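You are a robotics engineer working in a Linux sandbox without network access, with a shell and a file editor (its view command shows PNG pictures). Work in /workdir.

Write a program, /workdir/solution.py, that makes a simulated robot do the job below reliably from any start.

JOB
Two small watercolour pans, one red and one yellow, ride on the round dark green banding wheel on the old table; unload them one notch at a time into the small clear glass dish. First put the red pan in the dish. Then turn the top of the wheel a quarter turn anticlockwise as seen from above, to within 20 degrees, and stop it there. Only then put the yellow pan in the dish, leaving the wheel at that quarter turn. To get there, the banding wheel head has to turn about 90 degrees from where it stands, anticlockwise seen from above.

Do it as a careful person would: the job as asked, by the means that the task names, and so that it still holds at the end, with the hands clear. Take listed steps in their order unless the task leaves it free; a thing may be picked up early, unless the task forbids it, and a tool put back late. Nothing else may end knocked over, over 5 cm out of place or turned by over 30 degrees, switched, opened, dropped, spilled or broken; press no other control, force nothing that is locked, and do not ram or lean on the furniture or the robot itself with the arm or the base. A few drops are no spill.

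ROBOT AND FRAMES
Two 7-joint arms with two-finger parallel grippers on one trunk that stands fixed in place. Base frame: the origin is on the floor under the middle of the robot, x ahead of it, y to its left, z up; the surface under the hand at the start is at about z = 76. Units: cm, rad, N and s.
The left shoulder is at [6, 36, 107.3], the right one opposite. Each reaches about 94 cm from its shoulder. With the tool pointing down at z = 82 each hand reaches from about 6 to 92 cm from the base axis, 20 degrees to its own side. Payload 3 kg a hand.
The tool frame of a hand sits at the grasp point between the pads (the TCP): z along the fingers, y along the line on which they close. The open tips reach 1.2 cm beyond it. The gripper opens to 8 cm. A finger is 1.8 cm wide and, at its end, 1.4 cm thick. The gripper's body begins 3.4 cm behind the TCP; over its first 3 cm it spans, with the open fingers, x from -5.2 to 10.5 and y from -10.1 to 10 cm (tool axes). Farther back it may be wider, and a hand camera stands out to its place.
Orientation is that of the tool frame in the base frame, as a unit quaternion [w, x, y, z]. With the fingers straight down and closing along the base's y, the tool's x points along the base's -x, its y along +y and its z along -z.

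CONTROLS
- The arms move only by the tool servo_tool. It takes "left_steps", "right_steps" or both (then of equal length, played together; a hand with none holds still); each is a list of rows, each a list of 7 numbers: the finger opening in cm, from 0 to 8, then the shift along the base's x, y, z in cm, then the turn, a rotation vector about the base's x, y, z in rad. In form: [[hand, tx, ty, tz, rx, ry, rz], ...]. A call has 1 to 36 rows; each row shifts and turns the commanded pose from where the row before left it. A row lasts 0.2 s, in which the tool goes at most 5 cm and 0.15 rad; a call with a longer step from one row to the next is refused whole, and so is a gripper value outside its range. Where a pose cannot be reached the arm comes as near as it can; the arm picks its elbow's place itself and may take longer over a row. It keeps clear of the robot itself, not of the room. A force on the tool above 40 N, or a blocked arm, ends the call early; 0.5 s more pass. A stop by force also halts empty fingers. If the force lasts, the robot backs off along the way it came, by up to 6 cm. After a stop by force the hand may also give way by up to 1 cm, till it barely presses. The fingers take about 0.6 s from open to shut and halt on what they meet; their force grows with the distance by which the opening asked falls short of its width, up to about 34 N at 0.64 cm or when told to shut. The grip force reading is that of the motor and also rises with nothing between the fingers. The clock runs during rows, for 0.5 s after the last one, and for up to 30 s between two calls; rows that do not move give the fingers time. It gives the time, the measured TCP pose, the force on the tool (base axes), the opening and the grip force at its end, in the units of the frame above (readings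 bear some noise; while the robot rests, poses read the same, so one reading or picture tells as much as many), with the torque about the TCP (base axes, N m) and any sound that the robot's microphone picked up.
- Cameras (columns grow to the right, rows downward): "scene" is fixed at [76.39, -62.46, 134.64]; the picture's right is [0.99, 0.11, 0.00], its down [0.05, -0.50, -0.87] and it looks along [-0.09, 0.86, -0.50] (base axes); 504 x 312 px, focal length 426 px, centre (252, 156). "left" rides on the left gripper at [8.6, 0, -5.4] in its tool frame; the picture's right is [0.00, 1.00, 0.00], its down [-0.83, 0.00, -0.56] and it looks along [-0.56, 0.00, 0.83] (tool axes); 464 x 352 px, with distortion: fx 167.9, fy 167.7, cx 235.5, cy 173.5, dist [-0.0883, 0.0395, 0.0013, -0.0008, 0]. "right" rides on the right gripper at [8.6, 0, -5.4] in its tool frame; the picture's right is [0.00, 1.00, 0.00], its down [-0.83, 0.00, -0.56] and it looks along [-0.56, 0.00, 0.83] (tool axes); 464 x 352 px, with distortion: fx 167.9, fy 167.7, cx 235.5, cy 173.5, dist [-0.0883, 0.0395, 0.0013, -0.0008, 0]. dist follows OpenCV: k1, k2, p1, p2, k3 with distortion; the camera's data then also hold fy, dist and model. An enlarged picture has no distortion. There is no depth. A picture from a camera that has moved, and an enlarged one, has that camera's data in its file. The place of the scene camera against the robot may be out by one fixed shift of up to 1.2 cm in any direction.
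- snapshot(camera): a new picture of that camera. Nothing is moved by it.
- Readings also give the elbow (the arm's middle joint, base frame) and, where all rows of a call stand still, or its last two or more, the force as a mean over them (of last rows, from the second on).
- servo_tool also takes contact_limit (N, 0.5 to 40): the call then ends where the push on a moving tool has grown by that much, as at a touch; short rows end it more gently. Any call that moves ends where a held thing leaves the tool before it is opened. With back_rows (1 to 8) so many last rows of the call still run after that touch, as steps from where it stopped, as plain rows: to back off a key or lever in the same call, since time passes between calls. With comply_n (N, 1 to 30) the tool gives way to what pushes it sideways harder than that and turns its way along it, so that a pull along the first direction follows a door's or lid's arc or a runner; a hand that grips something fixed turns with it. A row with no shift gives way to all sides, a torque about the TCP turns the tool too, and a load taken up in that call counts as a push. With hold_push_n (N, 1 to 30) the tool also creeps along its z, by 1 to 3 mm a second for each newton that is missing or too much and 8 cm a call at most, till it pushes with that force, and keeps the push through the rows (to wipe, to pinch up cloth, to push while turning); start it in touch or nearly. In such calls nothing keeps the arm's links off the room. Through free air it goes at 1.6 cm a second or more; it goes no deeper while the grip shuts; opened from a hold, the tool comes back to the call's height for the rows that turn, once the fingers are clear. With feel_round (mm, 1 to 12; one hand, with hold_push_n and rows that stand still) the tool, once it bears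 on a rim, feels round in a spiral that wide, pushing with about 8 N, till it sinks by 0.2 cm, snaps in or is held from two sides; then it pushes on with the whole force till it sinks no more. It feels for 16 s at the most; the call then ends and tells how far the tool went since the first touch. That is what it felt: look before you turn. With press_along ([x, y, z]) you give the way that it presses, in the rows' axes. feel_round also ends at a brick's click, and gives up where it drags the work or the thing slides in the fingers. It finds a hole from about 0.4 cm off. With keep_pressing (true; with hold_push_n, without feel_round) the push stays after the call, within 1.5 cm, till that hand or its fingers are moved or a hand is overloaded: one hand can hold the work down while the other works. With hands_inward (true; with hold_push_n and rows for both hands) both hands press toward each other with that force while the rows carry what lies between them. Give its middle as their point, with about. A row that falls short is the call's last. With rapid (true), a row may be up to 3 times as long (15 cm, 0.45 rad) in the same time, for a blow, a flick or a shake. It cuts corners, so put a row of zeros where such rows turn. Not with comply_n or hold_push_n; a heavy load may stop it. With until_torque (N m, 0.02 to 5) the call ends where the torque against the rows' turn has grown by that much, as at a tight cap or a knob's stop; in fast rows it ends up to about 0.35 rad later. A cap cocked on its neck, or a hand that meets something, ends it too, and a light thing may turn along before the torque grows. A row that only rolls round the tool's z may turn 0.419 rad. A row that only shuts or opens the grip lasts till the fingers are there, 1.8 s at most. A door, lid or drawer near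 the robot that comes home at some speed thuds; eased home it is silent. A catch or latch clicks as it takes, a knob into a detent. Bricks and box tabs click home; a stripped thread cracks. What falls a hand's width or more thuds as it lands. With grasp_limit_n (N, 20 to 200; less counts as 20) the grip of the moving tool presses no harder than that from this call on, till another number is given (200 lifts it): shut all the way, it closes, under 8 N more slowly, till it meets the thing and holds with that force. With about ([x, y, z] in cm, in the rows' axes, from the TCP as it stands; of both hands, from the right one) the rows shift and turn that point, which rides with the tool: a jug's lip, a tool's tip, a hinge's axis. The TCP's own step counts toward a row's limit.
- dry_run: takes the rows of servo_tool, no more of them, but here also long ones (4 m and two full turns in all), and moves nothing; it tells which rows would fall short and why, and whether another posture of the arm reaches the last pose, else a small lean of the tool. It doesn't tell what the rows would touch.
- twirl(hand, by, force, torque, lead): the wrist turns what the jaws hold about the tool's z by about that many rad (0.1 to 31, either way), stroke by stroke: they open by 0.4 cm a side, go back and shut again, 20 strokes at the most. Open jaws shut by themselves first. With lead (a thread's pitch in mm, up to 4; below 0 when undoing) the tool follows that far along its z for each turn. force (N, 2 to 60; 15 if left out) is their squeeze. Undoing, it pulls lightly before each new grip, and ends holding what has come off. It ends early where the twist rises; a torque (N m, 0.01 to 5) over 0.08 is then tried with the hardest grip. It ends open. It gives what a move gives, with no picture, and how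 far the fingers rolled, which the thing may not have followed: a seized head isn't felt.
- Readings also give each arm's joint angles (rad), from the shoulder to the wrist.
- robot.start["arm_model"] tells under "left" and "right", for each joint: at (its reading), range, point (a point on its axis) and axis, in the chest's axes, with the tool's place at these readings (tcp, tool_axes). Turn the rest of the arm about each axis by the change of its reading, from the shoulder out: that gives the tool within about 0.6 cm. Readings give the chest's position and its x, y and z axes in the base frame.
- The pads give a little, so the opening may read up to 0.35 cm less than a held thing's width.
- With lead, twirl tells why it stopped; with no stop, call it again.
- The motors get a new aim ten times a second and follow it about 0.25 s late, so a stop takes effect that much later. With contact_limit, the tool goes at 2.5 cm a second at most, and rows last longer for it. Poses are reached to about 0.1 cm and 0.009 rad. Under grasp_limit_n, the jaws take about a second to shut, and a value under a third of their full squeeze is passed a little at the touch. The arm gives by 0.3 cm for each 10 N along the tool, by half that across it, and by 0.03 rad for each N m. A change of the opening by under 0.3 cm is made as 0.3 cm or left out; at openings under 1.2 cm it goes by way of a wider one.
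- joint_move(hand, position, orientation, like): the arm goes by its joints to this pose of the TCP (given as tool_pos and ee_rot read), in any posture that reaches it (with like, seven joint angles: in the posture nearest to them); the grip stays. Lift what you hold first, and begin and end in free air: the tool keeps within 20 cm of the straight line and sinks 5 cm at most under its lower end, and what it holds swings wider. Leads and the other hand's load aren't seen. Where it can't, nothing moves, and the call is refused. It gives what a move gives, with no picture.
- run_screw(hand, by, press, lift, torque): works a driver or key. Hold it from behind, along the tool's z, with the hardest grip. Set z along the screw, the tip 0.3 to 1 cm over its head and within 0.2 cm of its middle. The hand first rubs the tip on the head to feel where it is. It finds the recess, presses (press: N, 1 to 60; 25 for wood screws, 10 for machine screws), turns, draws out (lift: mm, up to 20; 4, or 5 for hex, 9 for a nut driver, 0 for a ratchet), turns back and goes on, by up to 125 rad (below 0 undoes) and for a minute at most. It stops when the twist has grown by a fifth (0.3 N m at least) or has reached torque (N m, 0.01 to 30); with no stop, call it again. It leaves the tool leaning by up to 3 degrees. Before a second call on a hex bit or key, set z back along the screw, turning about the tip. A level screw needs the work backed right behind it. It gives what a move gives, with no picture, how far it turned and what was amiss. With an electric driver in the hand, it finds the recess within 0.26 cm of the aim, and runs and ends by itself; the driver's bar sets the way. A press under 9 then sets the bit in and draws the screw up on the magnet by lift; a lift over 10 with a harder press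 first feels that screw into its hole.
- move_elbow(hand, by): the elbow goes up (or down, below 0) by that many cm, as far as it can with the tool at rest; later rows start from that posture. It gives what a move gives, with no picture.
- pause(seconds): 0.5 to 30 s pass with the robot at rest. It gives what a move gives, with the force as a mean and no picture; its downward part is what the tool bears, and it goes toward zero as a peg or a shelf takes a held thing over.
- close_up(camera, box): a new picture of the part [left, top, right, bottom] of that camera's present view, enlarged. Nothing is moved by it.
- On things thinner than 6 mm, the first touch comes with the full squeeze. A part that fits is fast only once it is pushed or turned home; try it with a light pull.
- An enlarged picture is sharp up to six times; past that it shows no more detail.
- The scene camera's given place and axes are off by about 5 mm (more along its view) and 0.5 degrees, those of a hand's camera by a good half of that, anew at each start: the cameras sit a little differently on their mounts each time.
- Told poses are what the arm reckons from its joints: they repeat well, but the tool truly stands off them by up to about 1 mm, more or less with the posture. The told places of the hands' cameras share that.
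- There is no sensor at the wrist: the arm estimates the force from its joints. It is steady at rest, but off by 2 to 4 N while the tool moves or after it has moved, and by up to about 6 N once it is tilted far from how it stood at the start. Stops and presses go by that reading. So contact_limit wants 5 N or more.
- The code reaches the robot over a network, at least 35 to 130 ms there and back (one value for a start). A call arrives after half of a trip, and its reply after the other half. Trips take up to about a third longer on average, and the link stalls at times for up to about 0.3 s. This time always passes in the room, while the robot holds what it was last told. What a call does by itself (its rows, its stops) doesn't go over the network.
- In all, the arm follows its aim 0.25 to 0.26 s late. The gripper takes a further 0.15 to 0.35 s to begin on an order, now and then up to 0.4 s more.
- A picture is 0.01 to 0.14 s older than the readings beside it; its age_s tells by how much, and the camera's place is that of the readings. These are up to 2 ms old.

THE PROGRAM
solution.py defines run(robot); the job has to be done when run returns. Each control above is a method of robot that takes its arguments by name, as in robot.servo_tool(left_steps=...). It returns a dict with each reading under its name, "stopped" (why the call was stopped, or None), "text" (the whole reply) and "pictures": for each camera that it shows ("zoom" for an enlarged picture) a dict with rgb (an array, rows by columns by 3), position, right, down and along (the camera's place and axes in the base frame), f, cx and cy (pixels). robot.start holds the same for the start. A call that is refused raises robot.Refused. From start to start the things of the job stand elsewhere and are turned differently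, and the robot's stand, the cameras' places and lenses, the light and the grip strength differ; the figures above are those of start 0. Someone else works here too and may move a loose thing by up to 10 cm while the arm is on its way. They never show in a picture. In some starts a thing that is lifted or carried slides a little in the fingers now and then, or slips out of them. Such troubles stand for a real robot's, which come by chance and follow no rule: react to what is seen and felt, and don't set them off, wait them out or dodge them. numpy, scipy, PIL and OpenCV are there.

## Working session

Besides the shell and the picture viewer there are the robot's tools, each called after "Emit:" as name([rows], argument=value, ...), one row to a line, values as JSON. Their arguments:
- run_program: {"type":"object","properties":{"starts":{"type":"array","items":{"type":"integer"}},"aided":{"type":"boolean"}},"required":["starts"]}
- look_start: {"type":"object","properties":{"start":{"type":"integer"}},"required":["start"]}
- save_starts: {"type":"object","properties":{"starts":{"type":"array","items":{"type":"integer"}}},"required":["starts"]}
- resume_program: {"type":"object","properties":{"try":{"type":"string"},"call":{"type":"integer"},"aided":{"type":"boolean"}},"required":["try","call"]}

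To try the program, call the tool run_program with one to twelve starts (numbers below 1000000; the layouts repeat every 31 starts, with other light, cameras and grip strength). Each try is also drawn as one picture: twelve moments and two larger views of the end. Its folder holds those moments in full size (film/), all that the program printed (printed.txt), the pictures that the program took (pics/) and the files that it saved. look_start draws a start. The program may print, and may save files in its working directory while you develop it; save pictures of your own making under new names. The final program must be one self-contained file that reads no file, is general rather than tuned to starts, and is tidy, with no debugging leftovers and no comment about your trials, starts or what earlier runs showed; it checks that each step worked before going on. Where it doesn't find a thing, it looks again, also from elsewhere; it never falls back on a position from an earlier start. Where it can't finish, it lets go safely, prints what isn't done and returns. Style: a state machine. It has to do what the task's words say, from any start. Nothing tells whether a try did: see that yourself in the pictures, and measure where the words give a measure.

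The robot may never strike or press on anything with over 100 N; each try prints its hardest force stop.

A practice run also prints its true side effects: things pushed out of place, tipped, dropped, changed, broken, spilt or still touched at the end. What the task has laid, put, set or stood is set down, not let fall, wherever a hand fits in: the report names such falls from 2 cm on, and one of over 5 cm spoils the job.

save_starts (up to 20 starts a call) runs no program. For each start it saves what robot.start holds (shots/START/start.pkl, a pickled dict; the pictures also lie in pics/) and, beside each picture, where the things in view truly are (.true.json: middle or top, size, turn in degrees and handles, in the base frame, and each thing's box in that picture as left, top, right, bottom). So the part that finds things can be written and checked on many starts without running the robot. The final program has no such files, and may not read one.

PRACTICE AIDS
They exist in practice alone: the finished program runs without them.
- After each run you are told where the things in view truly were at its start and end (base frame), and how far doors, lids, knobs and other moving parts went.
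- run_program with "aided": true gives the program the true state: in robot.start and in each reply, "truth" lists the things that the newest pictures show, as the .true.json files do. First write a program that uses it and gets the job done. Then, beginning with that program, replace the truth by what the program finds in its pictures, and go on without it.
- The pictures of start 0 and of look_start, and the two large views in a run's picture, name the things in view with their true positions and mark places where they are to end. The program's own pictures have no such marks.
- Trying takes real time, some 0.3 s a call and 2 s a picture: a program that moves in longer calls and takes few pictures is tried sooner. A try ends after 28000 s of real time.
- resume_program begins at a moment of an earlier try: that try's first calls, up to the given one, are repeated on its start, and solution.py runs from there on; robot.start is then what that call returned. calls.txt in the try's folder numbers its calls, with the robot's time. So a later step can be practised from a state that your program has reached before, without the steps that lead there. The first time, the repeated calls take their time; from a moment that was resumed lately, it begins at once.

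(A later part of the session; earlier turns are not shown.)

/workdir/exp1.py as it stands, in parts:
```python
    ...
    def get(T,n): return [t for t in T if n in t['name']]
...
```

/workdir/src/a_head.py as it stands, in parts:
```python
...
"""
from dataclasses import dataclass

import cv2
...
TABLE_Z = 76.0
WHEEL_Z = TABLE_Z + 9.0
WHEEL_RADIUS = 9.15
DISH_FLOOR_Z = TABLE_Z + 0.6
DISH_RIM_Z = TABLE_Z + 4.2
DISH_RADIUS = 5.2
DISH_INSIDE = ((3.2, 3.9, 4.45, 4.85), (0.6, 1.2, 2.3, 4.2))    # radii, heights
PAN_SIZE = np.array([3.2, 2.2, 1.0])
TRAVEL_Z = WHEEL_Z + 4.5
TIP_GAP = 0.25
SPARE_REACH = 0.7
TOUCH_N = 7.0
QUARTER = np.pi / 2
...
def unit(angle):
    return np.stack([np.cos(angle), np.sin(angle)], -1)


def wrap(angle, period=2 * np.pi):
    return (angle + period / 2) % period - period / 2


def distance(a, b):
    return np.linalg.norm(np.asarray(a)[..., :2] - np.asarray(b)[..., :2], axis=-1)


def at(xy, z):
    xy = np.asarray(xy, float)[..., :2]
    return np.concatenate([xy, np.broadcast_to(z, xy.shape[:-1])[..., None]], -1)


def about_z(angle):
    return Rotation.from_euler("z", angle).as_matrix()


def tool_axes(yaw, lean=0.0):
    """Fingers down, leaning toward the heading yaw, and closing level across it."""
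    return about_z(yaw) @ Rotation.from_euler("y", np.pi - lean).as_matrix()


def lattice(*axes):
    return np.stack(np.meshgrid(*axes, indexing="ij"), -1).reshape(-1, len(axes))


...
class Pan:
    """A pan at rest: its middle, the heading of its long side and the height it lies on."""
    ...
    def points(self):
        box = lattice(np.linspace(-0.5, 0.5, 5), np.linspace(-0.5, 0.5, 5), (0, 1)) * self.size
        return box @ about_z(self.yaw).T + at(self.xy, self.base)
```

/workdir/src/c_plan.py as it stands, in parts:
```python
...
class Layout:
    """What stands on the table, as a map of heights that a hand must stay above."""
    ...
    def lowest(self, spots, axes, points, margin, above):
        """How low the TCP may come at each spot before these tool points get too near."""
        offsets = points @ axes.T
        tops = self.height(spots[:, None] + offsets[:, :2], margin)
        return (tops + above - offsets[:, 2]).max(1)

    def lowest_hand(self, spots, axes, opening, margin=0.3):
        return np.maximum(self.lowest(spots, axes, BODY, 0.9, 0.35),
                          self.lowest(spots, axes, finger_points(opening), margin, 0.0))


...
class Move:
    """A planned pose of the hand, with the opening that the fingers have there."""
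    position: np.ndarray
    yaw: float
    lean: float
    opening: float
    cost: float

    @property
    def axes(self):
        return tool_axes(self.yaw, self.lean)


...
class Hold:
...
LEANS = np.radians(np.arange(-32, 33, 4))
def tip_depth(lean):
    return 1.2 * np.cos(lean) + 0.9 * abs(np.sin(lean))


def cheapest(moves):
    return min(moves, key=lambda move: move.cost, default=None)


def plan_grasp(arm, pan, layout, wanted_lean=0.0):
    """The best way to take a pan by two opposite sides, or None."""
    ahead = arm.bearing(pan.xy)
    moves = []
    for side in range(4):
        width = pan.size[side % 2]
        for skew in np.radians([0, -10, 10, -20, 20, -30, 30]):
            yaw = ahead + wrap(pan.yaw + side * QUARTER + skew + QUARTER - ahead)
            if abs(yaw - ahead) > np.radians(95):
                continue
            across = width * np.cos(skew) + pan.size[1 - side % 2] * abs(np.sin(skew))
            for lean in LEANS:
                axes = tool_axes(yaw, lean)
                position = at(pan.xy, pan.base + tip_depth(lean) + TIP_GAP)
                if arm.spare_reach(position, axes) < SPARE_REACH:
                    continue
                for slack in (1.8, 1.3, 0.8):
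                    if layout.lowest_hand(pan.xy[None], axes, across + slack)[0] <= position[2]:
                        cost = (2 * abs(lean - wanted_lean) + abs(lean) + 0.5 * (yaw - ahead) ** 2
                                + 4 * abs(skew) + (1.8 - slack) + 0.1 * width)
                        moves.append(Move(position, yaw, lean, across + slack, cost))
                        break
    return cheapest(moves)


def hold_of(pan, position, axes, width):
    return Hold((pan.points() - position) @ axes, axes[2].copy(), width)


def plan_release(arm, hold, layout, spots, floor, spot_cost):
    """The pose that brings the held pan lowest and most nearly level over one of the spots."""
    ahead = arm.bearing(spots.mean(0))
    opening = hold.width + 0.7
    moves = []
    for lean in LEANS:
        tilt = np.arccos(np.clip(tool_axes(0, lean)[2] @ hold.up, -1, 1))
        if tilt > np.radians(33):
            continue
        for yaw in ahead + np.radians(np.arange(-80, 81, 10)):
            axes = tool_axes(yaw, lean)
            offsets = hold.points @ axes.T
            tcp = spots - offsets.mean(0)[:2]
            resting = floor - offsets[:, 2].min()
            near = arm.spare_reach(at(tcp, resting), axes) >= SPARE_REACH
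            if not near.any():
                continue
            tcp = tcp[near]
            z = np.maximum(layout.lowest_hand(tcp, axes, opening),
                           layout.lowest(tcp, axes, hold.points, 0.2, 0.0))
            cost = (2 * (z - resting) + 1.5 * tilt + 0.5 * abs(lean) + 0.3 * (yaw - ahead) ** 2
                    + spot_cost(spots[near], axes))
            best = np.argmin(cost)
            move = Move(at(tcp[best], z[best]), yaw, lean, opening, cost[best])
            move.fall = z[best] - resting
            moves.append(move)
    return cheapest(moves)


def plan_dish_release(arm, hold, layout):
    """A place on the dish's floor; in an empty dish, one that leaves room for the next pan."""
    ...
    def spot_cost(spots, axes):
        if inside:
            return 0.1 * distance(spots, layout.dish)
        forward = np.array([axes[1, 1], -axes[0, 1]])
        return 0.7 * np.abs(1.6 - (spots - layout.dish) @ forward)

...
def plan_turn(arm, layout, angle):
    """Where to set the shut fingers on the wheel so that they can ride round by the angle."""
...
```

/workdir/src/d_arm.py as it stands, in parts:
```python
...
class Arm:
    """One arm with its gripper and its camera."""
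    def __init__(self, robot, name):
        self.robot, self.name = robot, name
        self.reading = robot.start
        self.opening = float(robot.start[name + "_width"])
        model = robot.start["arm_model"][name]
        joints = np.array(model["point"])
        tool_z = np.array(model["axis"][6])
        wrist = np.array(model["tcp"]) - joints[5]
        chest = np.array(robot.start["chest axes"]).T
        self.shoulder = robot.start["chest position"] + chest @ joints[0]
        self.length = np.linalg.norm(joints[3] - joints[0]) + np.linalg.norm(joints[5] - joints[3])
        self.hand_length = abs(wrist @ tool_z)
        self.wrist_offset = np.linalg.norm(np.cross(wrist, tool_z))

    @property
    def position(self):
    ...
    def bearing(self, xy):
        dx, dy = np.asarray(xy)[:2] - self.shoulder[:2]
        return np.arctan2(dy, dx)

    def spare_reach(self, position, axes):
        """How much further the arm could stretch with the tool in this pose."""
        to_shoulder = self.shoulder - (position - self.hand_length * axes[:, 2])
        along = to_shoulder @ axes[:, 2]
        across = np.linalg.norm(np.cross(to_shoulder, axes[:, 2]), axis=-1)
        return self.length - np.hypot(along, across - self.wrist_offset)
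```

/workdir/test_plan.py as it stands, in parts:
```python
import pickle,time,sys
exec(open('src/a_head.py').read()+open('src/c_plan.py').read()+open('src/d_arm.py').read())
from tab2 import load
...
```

```bash
cd /workdir; python3 - <<'E'
import re
p='src/a_head.py';s=open(p).read()
s=s.replace("DISH_INSIDE = ((3.2, 3.9, 4.45, 4.85), (0.6, 1.2, 2.3, 4.2))    # radii, heights","DISH_INSIDE = ((3.3, 3.85, 4.05, 4.3, 4.65), (0.6, 1.1, 1.35, 3.1, 4.2))    # radii, heights")
s=s.replace("from dataclasses import dataclass\n","from collections import Counter\nfrom dataclasses import dataclass\n")
open(p,'w').write(s)
p='src/c_plan.py';s=open(p).read()
s=s.replace("def lowest_hand(self, spots, axes, opening, margin=0.3):","def lowest_hand(self, spots, axes, opening, margin):")
s=s.replace("if layout.lowest_hand(pan.xy[None], axes, across + slack)[0] <= position[2]:","if layout.lowest_hand(pan.xy[None], axes, across + slack, 0.3)[0] <= position[2]:")
s=s.replace("""    opening: float
    cost: float
""","""    opening: float
    cost: float
    width: float = 0.0
    fall: float = 0.0
""")
s=s.replace("moves.append(Move(position, yaw, lean, across + slack, cost))","moves.append(Move(position, yaw, lean, across + slack, cost, width))")
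s=s.replace("+ 4 * abs(skew) + (1.8 - slack) + 0.1 * width)","+ 4 * abs(skew) + (1.8 - slack) + 0.3 * width)")
s=s.replace("opening = hold.width + 0.7","opening = hold.width + 0.5")
a=s.index("            z = np.maximum(layout.lowest_hand(tcp, axes, opening),");b=s.index("    return cheapest(moves)",a)
s=s[:a]+"""            z = np.maximum(layout.lowest_hand(tcp, axes, opening, 0.15),
                           layout.lowest(tcp, axes, hold.points, 0.2, 0.0))
            fall = z + offsets[:, 2].mean() - floor - PAN_SIZE[2] / 2
            cost = (fall + 2 * np.maximum(0, fall - 0.6) + tilt + 0.5 * abs(lean)
                    + 0.3 * (yaw - ahead) ** 2 + spot_cost(spots[near], axes))
            i = np.argmin(cost)
            moves.append(Move(at(tcp[i], z[i]), yaw, lean, opening, cost[i], fall=fall[i]))
"""+s[b:]
s=s.replace("return 0.7 * np.abs(1.6 - (spots - layout.dish) @ forward)","""wanted = np.ptp(hold.points[:, 0]) / 2 + 0.3
        return 1.5 * np.abs(min(wanted, 1.8) - (spots - layout.dish) @ forward)""")
open(p,'w').write(s)
E
cat >> src/d_arm.py <<'E'

    def servo(self, rows, **options):
        """Play rows of (shift, turn); True if they all ran."""
        steps = [[self.opening, *map(float, shift), *map(float, turn)] for shift, turn in rows]
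        for first in range(0, len(steps), 36):
            self.reading = self.robot.servo_tool(**{self.name + "_steps": steps[first:first + 36]},
                                                 **options)
            if self.reading["stopped"]:
                return False
        return True

    def move(self, position, axes=None, pace=3.0, **options):
        """Go in a straight line, easing in and out; pace is the longest step in cm."""
        shift = np.asarray(position, float) - self.position
        turn = np.zeros(3) if axes is None else Rotation.from_matrix(axes @ self.axes.T).as_rotvec()
        span = max(np.linalg.norm(shift) / pace, np.linalg.norm(turn) / 0.12)
        shares = np.ones(max(1, int(np.ceil(span))))
        if span > 2:
            shares = np.r_[0.3, 0.7, shares[1:], 0.7, 0.3]
        return self.servo([(shift * share, turn * share) for share in shares / shares.sum()], **options)

    def rise(self, z):
        return self.position[2] > z - 0.3 or self.move(at(self.position, z), pace=1.5)

    def travel(self, position, axes, pace=3.0):
        """Go to a pose in free air by way of a height that clears the wheel and its pans."""
        if distance(position, self.position) > 1.5 and not self.rise(TRAVEL_Z):
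            return False
        if position[2] < TRAVEL_Z - 0.3 and distance(position, self.position) > 1.5:
            if not self.move(at(position, TRAVEL_Z), axes, pace):
                return False
        return self.move(position, axes, pace)

    def lower(self, position, axes):
        """Come down softly, correcting the last few millimetres; False on an early touch."""
        return (self.move(position + (0, 0, 0.5), axes, 0.5, contact_limit=TOUCH_N)
                and self.move(position, axes, 0.25, contact_limit=TOUCH_N))

    def grip(self, opening):
        self.opening = float(np.clip(opening, 0, 8))
        self.servo([(np.zeros(3), np.zeros(3))])

    def park(self):
        spot = np.array([42.0, np.sign(self.shoulder[1]) * 36.0, 108.0])
        if np.linalg.norm(spot - self.position) > 3:
            self.rise(TRAVEL_Z + 4)
            self.move(spot, tool_axes(0), 4.0)

    def snapshot(self):
        return View(self.robot.snapshot(camera=self.name)["pictures"][self.name])

    def close_up(self, point, radius):
        """An enlarged view of the hand camera round a point."""
        camera = self.camera.moved(self.position, self.axes)
        return close_up(self.robot, self.name, camera, point, radius)

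    def look_down(self, point, radius, height=13.0, aside=0.0):
        """Bring the camera above a point, as steeply as the reach allows, and look at it."""
        yaw = self.bearing(point) + aside
        z = max(point[2] + height, TRAVEL_Z)
        for back, lean in lattice(np.arange(0.45 * (z - point[2]) - 2, 30, 2), LEANS[8:12]):
            position, axes = at(point[:2] - back * unit(yaw), z), tool_axes(yaw, lean)
            if self.spare_reach(position, axes) >= SPARE_REACH + 0.5:
                break
        self.travel(position, axes)
        return self.close_up(point, radius)
E
python3 - <<'E'
p='/workdir/src/d_arm.py';s=open(p).read()
s=s.replace("""        self.wrist_offset = np.linalg.norm(np.cross(wrist, tool_z))
""","""        self.wrist_offset = np.linalg.norm(np.cross(wrist, tool_z))
        self.camera = View(robot.start["pictures"][name]).moved(-self.position @ self.axes, self.axes.T)
""")
open(p,'w').write(s)
E
cat > src/b_view.py <<'E'


# ---------------------------------------------------------------- pictures

class View:
    """A picture with its camera's place and lens."""

    def __init__(self, picture):
        self.picture = picture
        self.rgb = picture["rgb"]
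        self.position = np.array(picture["position"], float)
        self.axes = np.array([picture["right"], picture["down"], picture["along"]], float).T

    def moved(self, shift, turn):
        right, down, along = (turn @ self.axes).T
        return View(dict(self.picture, position=shift + turn @ self.position,
                         right=right, down=down, along=along))

    def project(self, points):
        """Pixel coordinates; far outside the picture for points that are out of view."""
        lens = self.picture
        local = (np.asarray(points, float) - self.position) @ self.axes
        x, y = np.moveaxis(local[..., :2] / np.maximum(local[..., 2:], 1e-3), -1, 0)
        x, y = np.clip(x, -3, 3), np.clip(y, -3, 3)
        if lens.get("dist") is not None:
            k1, k2, p1, p2, k3 = lens["dist"]
            r2 = x * x + y * y
            gain = 1 + r2 * (k1 + r2 * (k2 + r2 * k3))
            x, y = (x * gain + 2 * p1 * x * y + p2 * (r2 + 2 * x * x),
                    y * gain + 2 * p2 * x * y + p1 * (r2 + 2 * y * y))
        return np.stack([lens["cx"] + lens["f"] * x, lens["cy"] + lens.get("fy", lens["f"]) * y], -1)


def close_up(robot, name, camera, point, radius):
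    """An enlarged view round a point, or the plain view if the point is not in sight."""
    rim = point + at(radius * unit(np.linspace(0, 2 * np.pi, 16)), 0.0)
    pixels = camera.project(rim)
    size = np.array(camera.rgb.shape[1::-1])
    middle = (pixels.min(0) + pixels.max(0)) / 2
    half = size / 2 * np.clip((np.ptp(pixels, axis=0) / size).max(), 1 / 6, 1)
    if (middle < 0).any() or (middle > size).any() or half[0] > 0.45 * size[0]:
        return View(robot.snapshot(camera=name)["pictures"][name])
    middle = np.clip(middle, half, size - half)
    box = [int(round(edge)) for edge in np.r_[middle - half, middle + half]]
    return View(robot.close_up(camera=name, box=box)["pictures"]["zoom"])
E
cat > src/e_job.py <<'E'


# ---------------------------------------------------------------- the job

class Job:
    """A state machine: each state is a method that returns the name of the next one."""

    MOST_VISITS = 12
    GOOD_FALL = 1.4

    def __init__(self, robot):
        self.robot = robot
        self.left, self.right = Arm(robot, "left"), Arm(robot, "right")
        self.arm = self.left
        self.wheel = self.dish = None
        self.colour = "red"         # the pan that is being moved
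        self.pan = None             # where it lies
        self.last_seen = None       # where to look for it first
        self.hold = None            # how it sits in the fingers
        self.riders = {}            # the pans on the wheel
        self.delivered = {}         # the pans in the dish
        self.marker = None          # the yellow pan, by which the wheel's turn is measured
        self.turned = 0.0
        self.trouble = ""

    def run(self):
        state, visits = "survey", Counter()
        while state != "done":
            visits[state, self.colour] += 1
            if visits[state, self.colour] > self.MOST_VISITS:
                state = self.fail(f"too many attempts to {state}")
            state = getattr(self, state)()

    # ---- helpers

    def fail(self, trouble):
        self.trouble = trouble
        return "give_up"

    def use(self, arm):
        (self.right if arm is self.left else self.left).park()
        self.arm = arm

    def layout(self):
        pans = [pan for group in (self.riders, self.delivered)
                for colour, pan in group.items() if colour != self.colour]
        return Layout(self.wheel, self.dish, tuple(pans))

    def holding(self):
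        return self.arm.width > 0.7

    def lost(self):
        """The pan has left the fingers: it is to be looked for below the hand."""
        print(f"The {self.colour} pan slipped out of the fingers.")
        self.hold, self.last_seen = None, self.arm.position[:2]
        self.arm.grip(6.0)
        return "locate"

    def inspect_wheel(self, driven=0.0):
        """Find the pans on the wheel and bring the count of its turn up to date."""
        self.use(self.left)
        if self.arm.opening < 6:
            self.arm.opening = 8.0
        view = self.arm.look_down(at(self.wheel, WHEEL_Z), WHEEL_RADIUS + 2, 14.0)
        wheel = find_wheel([view], self.wheel, 3.0)
        if wheel is not None:
            self.wheel = wheel
        found = {colour: find_pan(view, colour, WHEEL_Z, self.wheel, WHEEL_RADIUS)
                 for colour in ("red", "yellow")}
        self.riders = {colour: pan for colour, pan in found.items() if pan is not None}
        self.turned += self.measure_turn(found["yellow"], driven)
        self.marker = found["yellow"]

    def measure_turn(self, marker, driven):
        """The marker's turn if it has ridden rigidly on the wheel, else the turn that was driven."""
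        if marker is None or self.marker is None:
            return driven
        angle = driven + wrap(marker.yaw - self.marker.yaw - driven, np.pi)
        for angle in (angle, angle - np.pi, angle + np.pi):
            expected = self.wheel + about_z(angle)[:2, :2] @ (self.marker.xy - self.wheel)
            if distance(expected, marker.xy) < 0.8:
                return angle
        return driven

    def inspect_dish(self, view):
        """Update the dish's place and the pans in it from a view; False if it is not there."""
        dish = find_dish([view], self.dish, 4.0)
        if dish is None:
            return False
        self.dish = dish
        found = {colour: find_pan(view, colour, DISH_FLOOR_Z, dish, DISH_RADIUS - 1)
                 for colour in ("red", "yellow")}
        self.delivered = {colour: pan for colour, pan in found.items() if pan is not None}
        return True

    def seek_dish(self):
        """Look over the table for a dish that is no longer where it was."""
        for aside in (0.0, 0.5, -0.5):
            self.arm.look_down(at(self.dish, DISH_RIM_Z), 15.0, 20.0, aside)
            dish = find_dish([self.arm.snapshot()], self.dish, 16.0)
            if dish is not None:
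                self.dish = dish
                return True
        return False

    def plan_transfer(self, arm):
        """The grasp and the release for one arm, the grasp leaning as the release will."""
        layout = self.layout()
        grasp = release = None
        for _ in range(2):
            grasp = plan_grasp(arm, self.pan, layout, release.lean if release else 0.0)
            if grasp is None:
                return None, None
            hold = hold_of(self.pan, grasp.position, grasp.axes, grasp.width)
            release = plan_dish_release(arm, hold, layout)
            if release is None or release.lean == grasp.lean:
                break
        return grasp, release

    def suits(self, release):
        return release is not None and release.fall <= self.GOOD_FALL

    def better_with_other_arm(self, release):
        other = self.right if self.arm is self.left else self.left
        level = Pan(np.zeros(2), 0.0, 0.0)
        hold = hold_of(level, at(level.xy, tip_depth(0.2) + TIP_GAP), tool_axes(0, 0.2), PAN_SIZE[1])
        rival = plan_dish_release(other, hold, self.layout())
        return rival is not None and (release is None or rival.fall < release.fall - 0.5)

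    def let_go(self, release):
        self.arm.grip(self.arm.width + 0.6)
        self.hold, self.last_seen = None, self.arm.position[:2]
        self.arm.move(self.arm.position + (0, 0, 3.0), pace=0.75)
        self.arm.rise(TRAVEL_Z)

    # ---- states

    def survey(self):
        """Find the wheel and the dish."""
        views = [View(picture) for picture in self.robot.start["pictures"].values()]
        self.wheel = find_wheel(views)
        self.dish = find_dish(views)
        if self.wheel is None or self.dish is None:
            return self.fail("the wheel or the dish was not found")
        self.last_seen = self.wheel
        return "locate"

    def locate(self):
        """Find the pan that is to be moved, on the wheel or wherever else it has got to."""
        if distance(self.last_seen, self.wheel) < WHEEL_RADIUS + 3:
            self.inspect_wheel()
            self.pan = self.riders.get(self.colour)
            if self.pan is not None:
                return "grasp"
        for aside in (0.0, 0.6, -0.6):
            view = self.arm.look_down(at(self.last_seen, TABLE_Z), 13.0, 18.0, aside)
            self.pan = find_pan(view, self.colour, TABLE_Z, self.last_seen, 14.0)
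            if self.pan is not None:
                if distance(self.pan.xy, self.dish) < DISH_RADIUS - 1:
                    return "confirm"
                return "grasp"
        return self.fail(f"the {self.colour} pan was not found")

    def grasp(self):
        """Take the pan, after a last look from just above it."""
        plans = {arm: self.plan_transfer(arm) for arm in (self.left, self.right)}
        able = [arm for arm in plans if plans[arm][0] is not None]
        if not able:
            return self.fail(f"the {self.colour} pan is out of reach")
        arm = min(able, key=lambda arm: plans[arm][0].cost + (plans[arm][1].cost if plans[arm][1] else 50))
        grasp = plans[arm][0]
        self.use(arm)
        self.last_seen = self.pan.xy
        arm.opening = grasp.opening
        arm.travel(grasp.position + (0, 0, 4.0), grasp.axes)
        view = arm.close_up(at(self.pan.xy, self.pan.base), 5.0)
        seen = find_pan(view, self.colour, self.pan.base, self.pan.xy, 2.0)
        if (seen is None or distance(seen.xy, self.pan.xy) > 0.9
                or abs(wrap(seen.yaw - self.pan.yaw, np.pi)) > 0.25):
            return "locate"
        if not arm.lower(grasp.position, grasp.axes) and arm.position[2] > grasp.position[2] + 0.25:
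            arm.rise(TRAVEL_Z)
            return "locate"
        arm.grip(0.0)
        if abs(arm.width - grasp.width) > 0.5:
            arm.grip(grasp.opening)
            arm.rise(TRAVEL_Z)
            return "locate"
        self.hold = hold_of(self.pan, arm.position, arm.axes, grasp.width)
        self.riders.pop(self.colour, None)
        arm.move(arm.position + (0, 0, 1.5), pace=0.5)
        if self.holding():
            arm.rise(TRAVEL_Z)
        return "carry" if self.holding() else self.lost()

    def carry(self):
        """Bring the pan over the dish, see that the dish is there, and set the pan down in it."""
        arm = self.arm
        release = plan_dish_release(arm, self.hold, self.layout())
        if not self.suits(release) and self.better_with_other_arm(release):
            return "pass_on"
        if release is None:
            return self.fail("the dish is out of reach")
        arm.travel(at(release.position, TRAVEL_Z), release.axes, 2.0)
        if not self.holding():
            return self.lost()
        expected = self.dish
        if not self.inspect_dish(arm.close_up(at(self.dish, DISH_RIM_Z - 2), DISH_RADIUS + 3)):
            found = self.seek_dish()
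            if not self.holding():
                return self.lost()
            return "carry" if found else self.fail("the dish was not found")
        release = plan_dish_release(arm, self.hold, self.layout())
        if release is None or distance(expected, self.dish) > 1.5:
            return "carry"
        arm.move(at(release.position, max(release.position[2] + 5, WHEEL_Z + 2)), release.axes, 1.5)
        if self.holding():
            arm.lower(release.position, release.axes)
        if not self.holding():
            return self.lost()
        if arm.position[2] > release.position[2] + 0.9:
            arm.rise(TRAVEL_Z)
            return "carry" if self.holding() else self.lost()
        self.let_go(release)
        return "confirm"

    def pass_on(self):
        """Lay the pan on the table where the other arm, which reaches the dish better, can take it."""
        arm = self.arm
        spots = self.wheel + lattice(np.arange(-22, -9, 1.0), np.arange(-20, 1, 1.0))
        spots = spots[(distance(spots, self.wheel) > WHEEL_RADIUS + 11)
                      & (distance(spots, self.dish) > DISH_RADIUS + 7)]
        middle = np.array([self.wheel[0] - 18, 0.0])
        release = plan_release(arm, self.hold, self.layout(), spots, TABLE_Z,
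                               lambda spots, axes: 0.1 * distance(spots, middle))
        if release is None:
            return self.fail("there is no room to pass the pan on")
        arm.travel(release.position + (0, 0, 3.0), release.axes, 2.0)
        if self.holding():
            arm.lower(release.position, release.axes)
        if not self.holding():
            return self.lost()
        self.let_go(release)
        return "locate"

    def confirm(self):
        """See that the pan lies in the dish."""
        self.arm.opening = 7.0
        view = self.arm.look_down(at(self.dish, DISH_RIM_Z - 2), DISH_RADIUS + 3, 11.0)
        if not self.inspect_dish(view):
            return "confirm" if self.seek_dish() else self.fail("the dish was not found")
        if self.colour not in self.delivered:
            return "locate"
        if self.colour == "yellow":
            return "finish"
        self.inspect_wheel()
        return "turn"

    def turn(self):
        """Press the shut fingers on the wheel and ride round with it, till the quarter is made."""
        missing = QUARTER - self.turned
        if abs(missing) < np.radians(6):
            self.colour, self.pan = "yellow", self.riders.get("yellow")
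            self.last_seen = self.wheel
            return "grasp" if self.pan is not None else "locate"
        arm, angle = self.arm, float(np.clip(missing, -QUARTER * 1.1, QUARTER * 1.1))
        press = plan_turn(arm, self.layout(), angle)
        if press is None:
            return self.fail("there is no free place on the wheel to turn it by")
        arm.opening = 0.0
        arm.travel(press.position + (0, 0, 3.0), press.axes)
        arm.move(press.position - (0, 0, 0.8), press.axes, 0.3, contact_limit=TOUCH_N)
        driven = 0.0
        if abs(arm.position[2] - press.position[2]) < 0.4:
            still = (np.zeros(3), np.zeros(3))
            push = dict(hold_push_n=8.0, press_along=[0, 0, -1])
            arm.servo([still] * 4, **push)
            stages = np.linspace(0, angle, max(3, int(abs(angle) / 0.075)))
            spoke = at(arm.position[:2] - self.wheel, 0.0)
            path = np.array([about_z(stage) @ spoke for stage in stages])
            before = arm.axes
            arm.servo([(step, (0, 0, stages[1])) for step in np.diff(path, axis=0)] + [still] * 2, **push)
            driven = Rotation.from_matrix(arm.axes @ before.T).as_rotvec()[2]
        arm.move(arm.position + (0, 0, 3.5), pace=0.7)
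        self.inspect_wheel(driven)
        return "turn"

    def finish(self):
        self.arm.park()
        print(f"Both pans are in the dish; the wheel is turned by {np.degrees(self.turned):.0f} degrees.")
        return "done"

    def give_up(self):
        """Set down what is held, take the hands away and say what is left to do."""
        self.arm.park()
        print(f"Not finished: {self.trouble}.")
        return "done"


def run(robot):
    Job(robot).run()
E
cat > src/z_dev.py <<'E'


# ---- development only
import pickle as _pk
_LOG=[];_TR={}
def _short(T): return [(t['name'][-4:].strip(),t['centre'],t.get('yaw',t.get('now')),t.get('tilt')) for t in T if any(k in t['name'] for k in('colour pan','glass dish','head'))]
class _Spy:
    def __init__(s,robot):
        s._r=robot;s.start=robot.start;s.Refused=robot.Refused;s.last=robot.start;s.state='start'
        s._note(robot.start)
    def _note(s,r):
        for c,p in r.get('pictures',{}).items():
            p['truth']=r.get('truth');p['state']=s.state;p['cam']=c
            p['tool']={k:s.last[k] for k in s.last if k.endswith(('tool_pos','ee_rot','width'))};p['time']=s.last['time']
            _LOG.append(p)
        if r.get('pictures'): print('  PIC',len(_LOG)-1,_short(r['truth']) if r.get('truth') else '')
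    def __getattr__(s,n):
        f=getattr(s._r,n)
        def g(**k):
            r=f(**k)
            if 'time' in r: s.last=r
            if n=='servo_tool':
                h='left' if 'left_steps' in k else 'right'
                print('  mv',h[0],r['time'],r[h+'_tool_pos'],'w',r[h+'_width'],'F',r[h+'_force'],(r['stopped'] or '')[:110],[(a,b) for a,b in r.items() if 'sound' in a or 'heard' in a or 'short' in a] or '')
            s._note(r);return r
        return g
_run=run
def run(robot):
    spy=_Spy(robot);job=Job(spy)
    for n in ('survey','locate','search','grasp','carry','pass_on','confirm','turn','finish','give_up','drag','pull_out','recheck'):
        if hasattr(job,n):
            def w(f=getattr(job,n),n=n):
                spy.state=n;print('STATE',n,job.colour,'turned',round(np.degrees(job.turned),1),'wheel',None if job.wheel is None else np.round(job.wheel,2),'dish',None if job.dish is None else np.round(job.dish,2),'pan',job.pan and (np.round(job.pan.xy,2),round(np.degrees(job.pan.yaw)),job.pan.base,round(job.pan.score,2)));return f()
            setattr(job,n,w)
    try: job.run()
    finally: _pk.dump(_LOG,open('views.pkl','wb'))
E
cat > src/y_truth.py <<'E'


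def _t(views,name): return [t for v in views for t in v.picture['truth'] if name in t['name']]
def find_wheel(views,near=None,radius=None):
    t=_t(views,'head');return np.array(t[0]['centre'][:2]) if t else None
def find_dish(views,near=None,radius=None):
    t=_t(views,'glass dish')
    if t and (near is None or distance(t[0]['centre'],near)<radius): return np.array(t[0]['centre'][:2])
_COL={}
def find_pan(view,colour,base,centre,radius):
    T=view.picture['truth'];P=[t for t in T if 'colour pan' in t['name']]
    if len(P)==2: t=P[colour=='yellow']
    elif len(P)==1:
        i=T.index(P[0]);others=[j for j,u in enumerate(T) if 'glass dish' in u['name'] or 'head' in u['name']]
        red=(i<others[0]) if others else colour=='red'
        if red!=(colour=='red'): return None
        t=P[0]
    else: return None
    if abs(t['centre'][2]-0.5-base)<1.5 and distance(t['centre'],centre)<radius:
        return Pan(np.array(t['centre'][:2]),np.radians(t['yaw']+90),base)
E
cat > mk.sh <<'E'
#!/bin/bash
cd /workdir/src
case $1 in
 truth) cat a_head.py b_view.py c_plan.py d_arm.py e_job.py y_truth.py z_dev.py;;
 dev) cat a_head.py b_view.py b_vision.py c_plan.py d_arm.py e_job.py z_dev.py;;
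 final) cat a_head.py b_view.py b_vision.py c_plan.py d_arm.py e_job.py;;
esac > ../solution.py
python3 -m py_compile ../solution.py
E
chmod +x mk.sh; ./mk.sh truth; sed -i "s#open('src/a_head.py').read()+#open('src/a_head.py').read()+open('src/b_view.py').read()+#" test_plan.py; python3 test_plan.py | head -12
```

```text
 0 | g lean  12 yaw    3 op 5.0 rel lean  32 yaw   40 fall 2.4 off [-2.2 -0.4] | g lean   0 yaw   11 op 4.0 rel lean  32 yaw   40 fall 1.8 off [-2.  -0.1] | turn 4 0.3 0.4s
 1 | g lean   0 yaw   -7 op 5.0 rel lean  20 yaw   -0 fall 0.3 off [ 0.6 -0.4] | g lean  16 yaw   36 op 5.0 rel lean  24 yaw   -0 fall 0.8 off [-0.7  0.7] | turn 0 0.0 0.9s
 2 | g lean  12 yaw   -6 op 4.0 rel lean  16 yaw   20 fall 0.2 off [ 1.4 -0.6] | g lean  16 yaw   24 op 4.0 rel lean   4 yaw   20 fall 0.3 off [-1.6  0.5] | turn 4 0.2 1.4s
 3 | g lean   0 yaw   87 op 4.0 rel lean   0 yaw  -10 fall 0.4 off [ 1.2 -1.2] | g lean   0 yaw   43 op 4.0 rel lean  -4 yaw  -10 fall 0.3 off [-1.2  1.2] | turn 0 0.3 3.9s
 4 | g lean   0 yaw  -22 op 5.0 rel lean   0 yaw   20 fall 0.6 off [ 1.2 -0.3] | g lean   0 yaw    1 op 4.0 rel lean -12 yaw   20 fall 0.3 off [-1.3  0.3] | turn 0 0.0 4.0s
 5 | g lean   8 yaw    9 op 4.0 rel lean   8 yaw  -20 fall 0.5 off [ 0.9 -1.5] | g lean   8 yaw   23 op 5.0 rel lean   0 yaw  -20 fall 0.2 off [-0.5  0.8] | turn 28 1.8 2.8s
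 6 | g lean   0 yaw   22 op 4.0 rel lean  28 yaw   10 fall 0.7 off [ 1.1 -0.4] | g lean  32 yaw  -28 op 5.0 rel lean  20 yaw   10 fall 0.5 off [-1.   0.5] | turn 4 0.2 0.5s
 7 | g lean   0 yaw  -11 op 5.0 rel lean   0 yaw   40 fall 0.5 off [1.2 0. ] | g lean   0 yaw   -3 op 5.0 rel lean  -4 yaw   40 fall 0.4 off [-1.1  0. ] | turn 0 0.1 3.1s
 8 | g lean   0 yaw   18 op 4.0 rel lean   0 yaw   10 fall 0.4 off [ 1.5 -0.9] | g lean   8 yaw   30 op 5.0 rel lean   0 yaw   10 fall 0.2 off [-0.8  0.5] | turn 0 0.0 4.3s
 9 | g lean   0 yaw    9 op 5.0 rel lean   0 yaw   30 fall 0.5 off [1.2 0. ] | g lean   0 yaw  -15 op 5.0 rel lean  -4 yaw   30 fall 0.4 off [-1.1  0. ] | turn 0 0.0 4.0s
10 | g lean   0 yaw   32 op 5.0 rel lean  12 yaw   10 fall 0.3 off [ 0.7 -0.5] | g lean  12 yaw   13 op 4.0 rel lean   4 yaw   10 fall 0.2 off [-1.4  0.8] | turn 0 0.0 1.4s
11 | g lean   0 yaw  -30 op 5.0 rel lean   0 yaw   30 fall 0.5 off [1.2 0. ] | g lean   0 yaw   36 op 4.0 rel lean   0 yaw   30 fall 0.5 off [-1.8  0. ] | turn 0 0.0 3.2s
```

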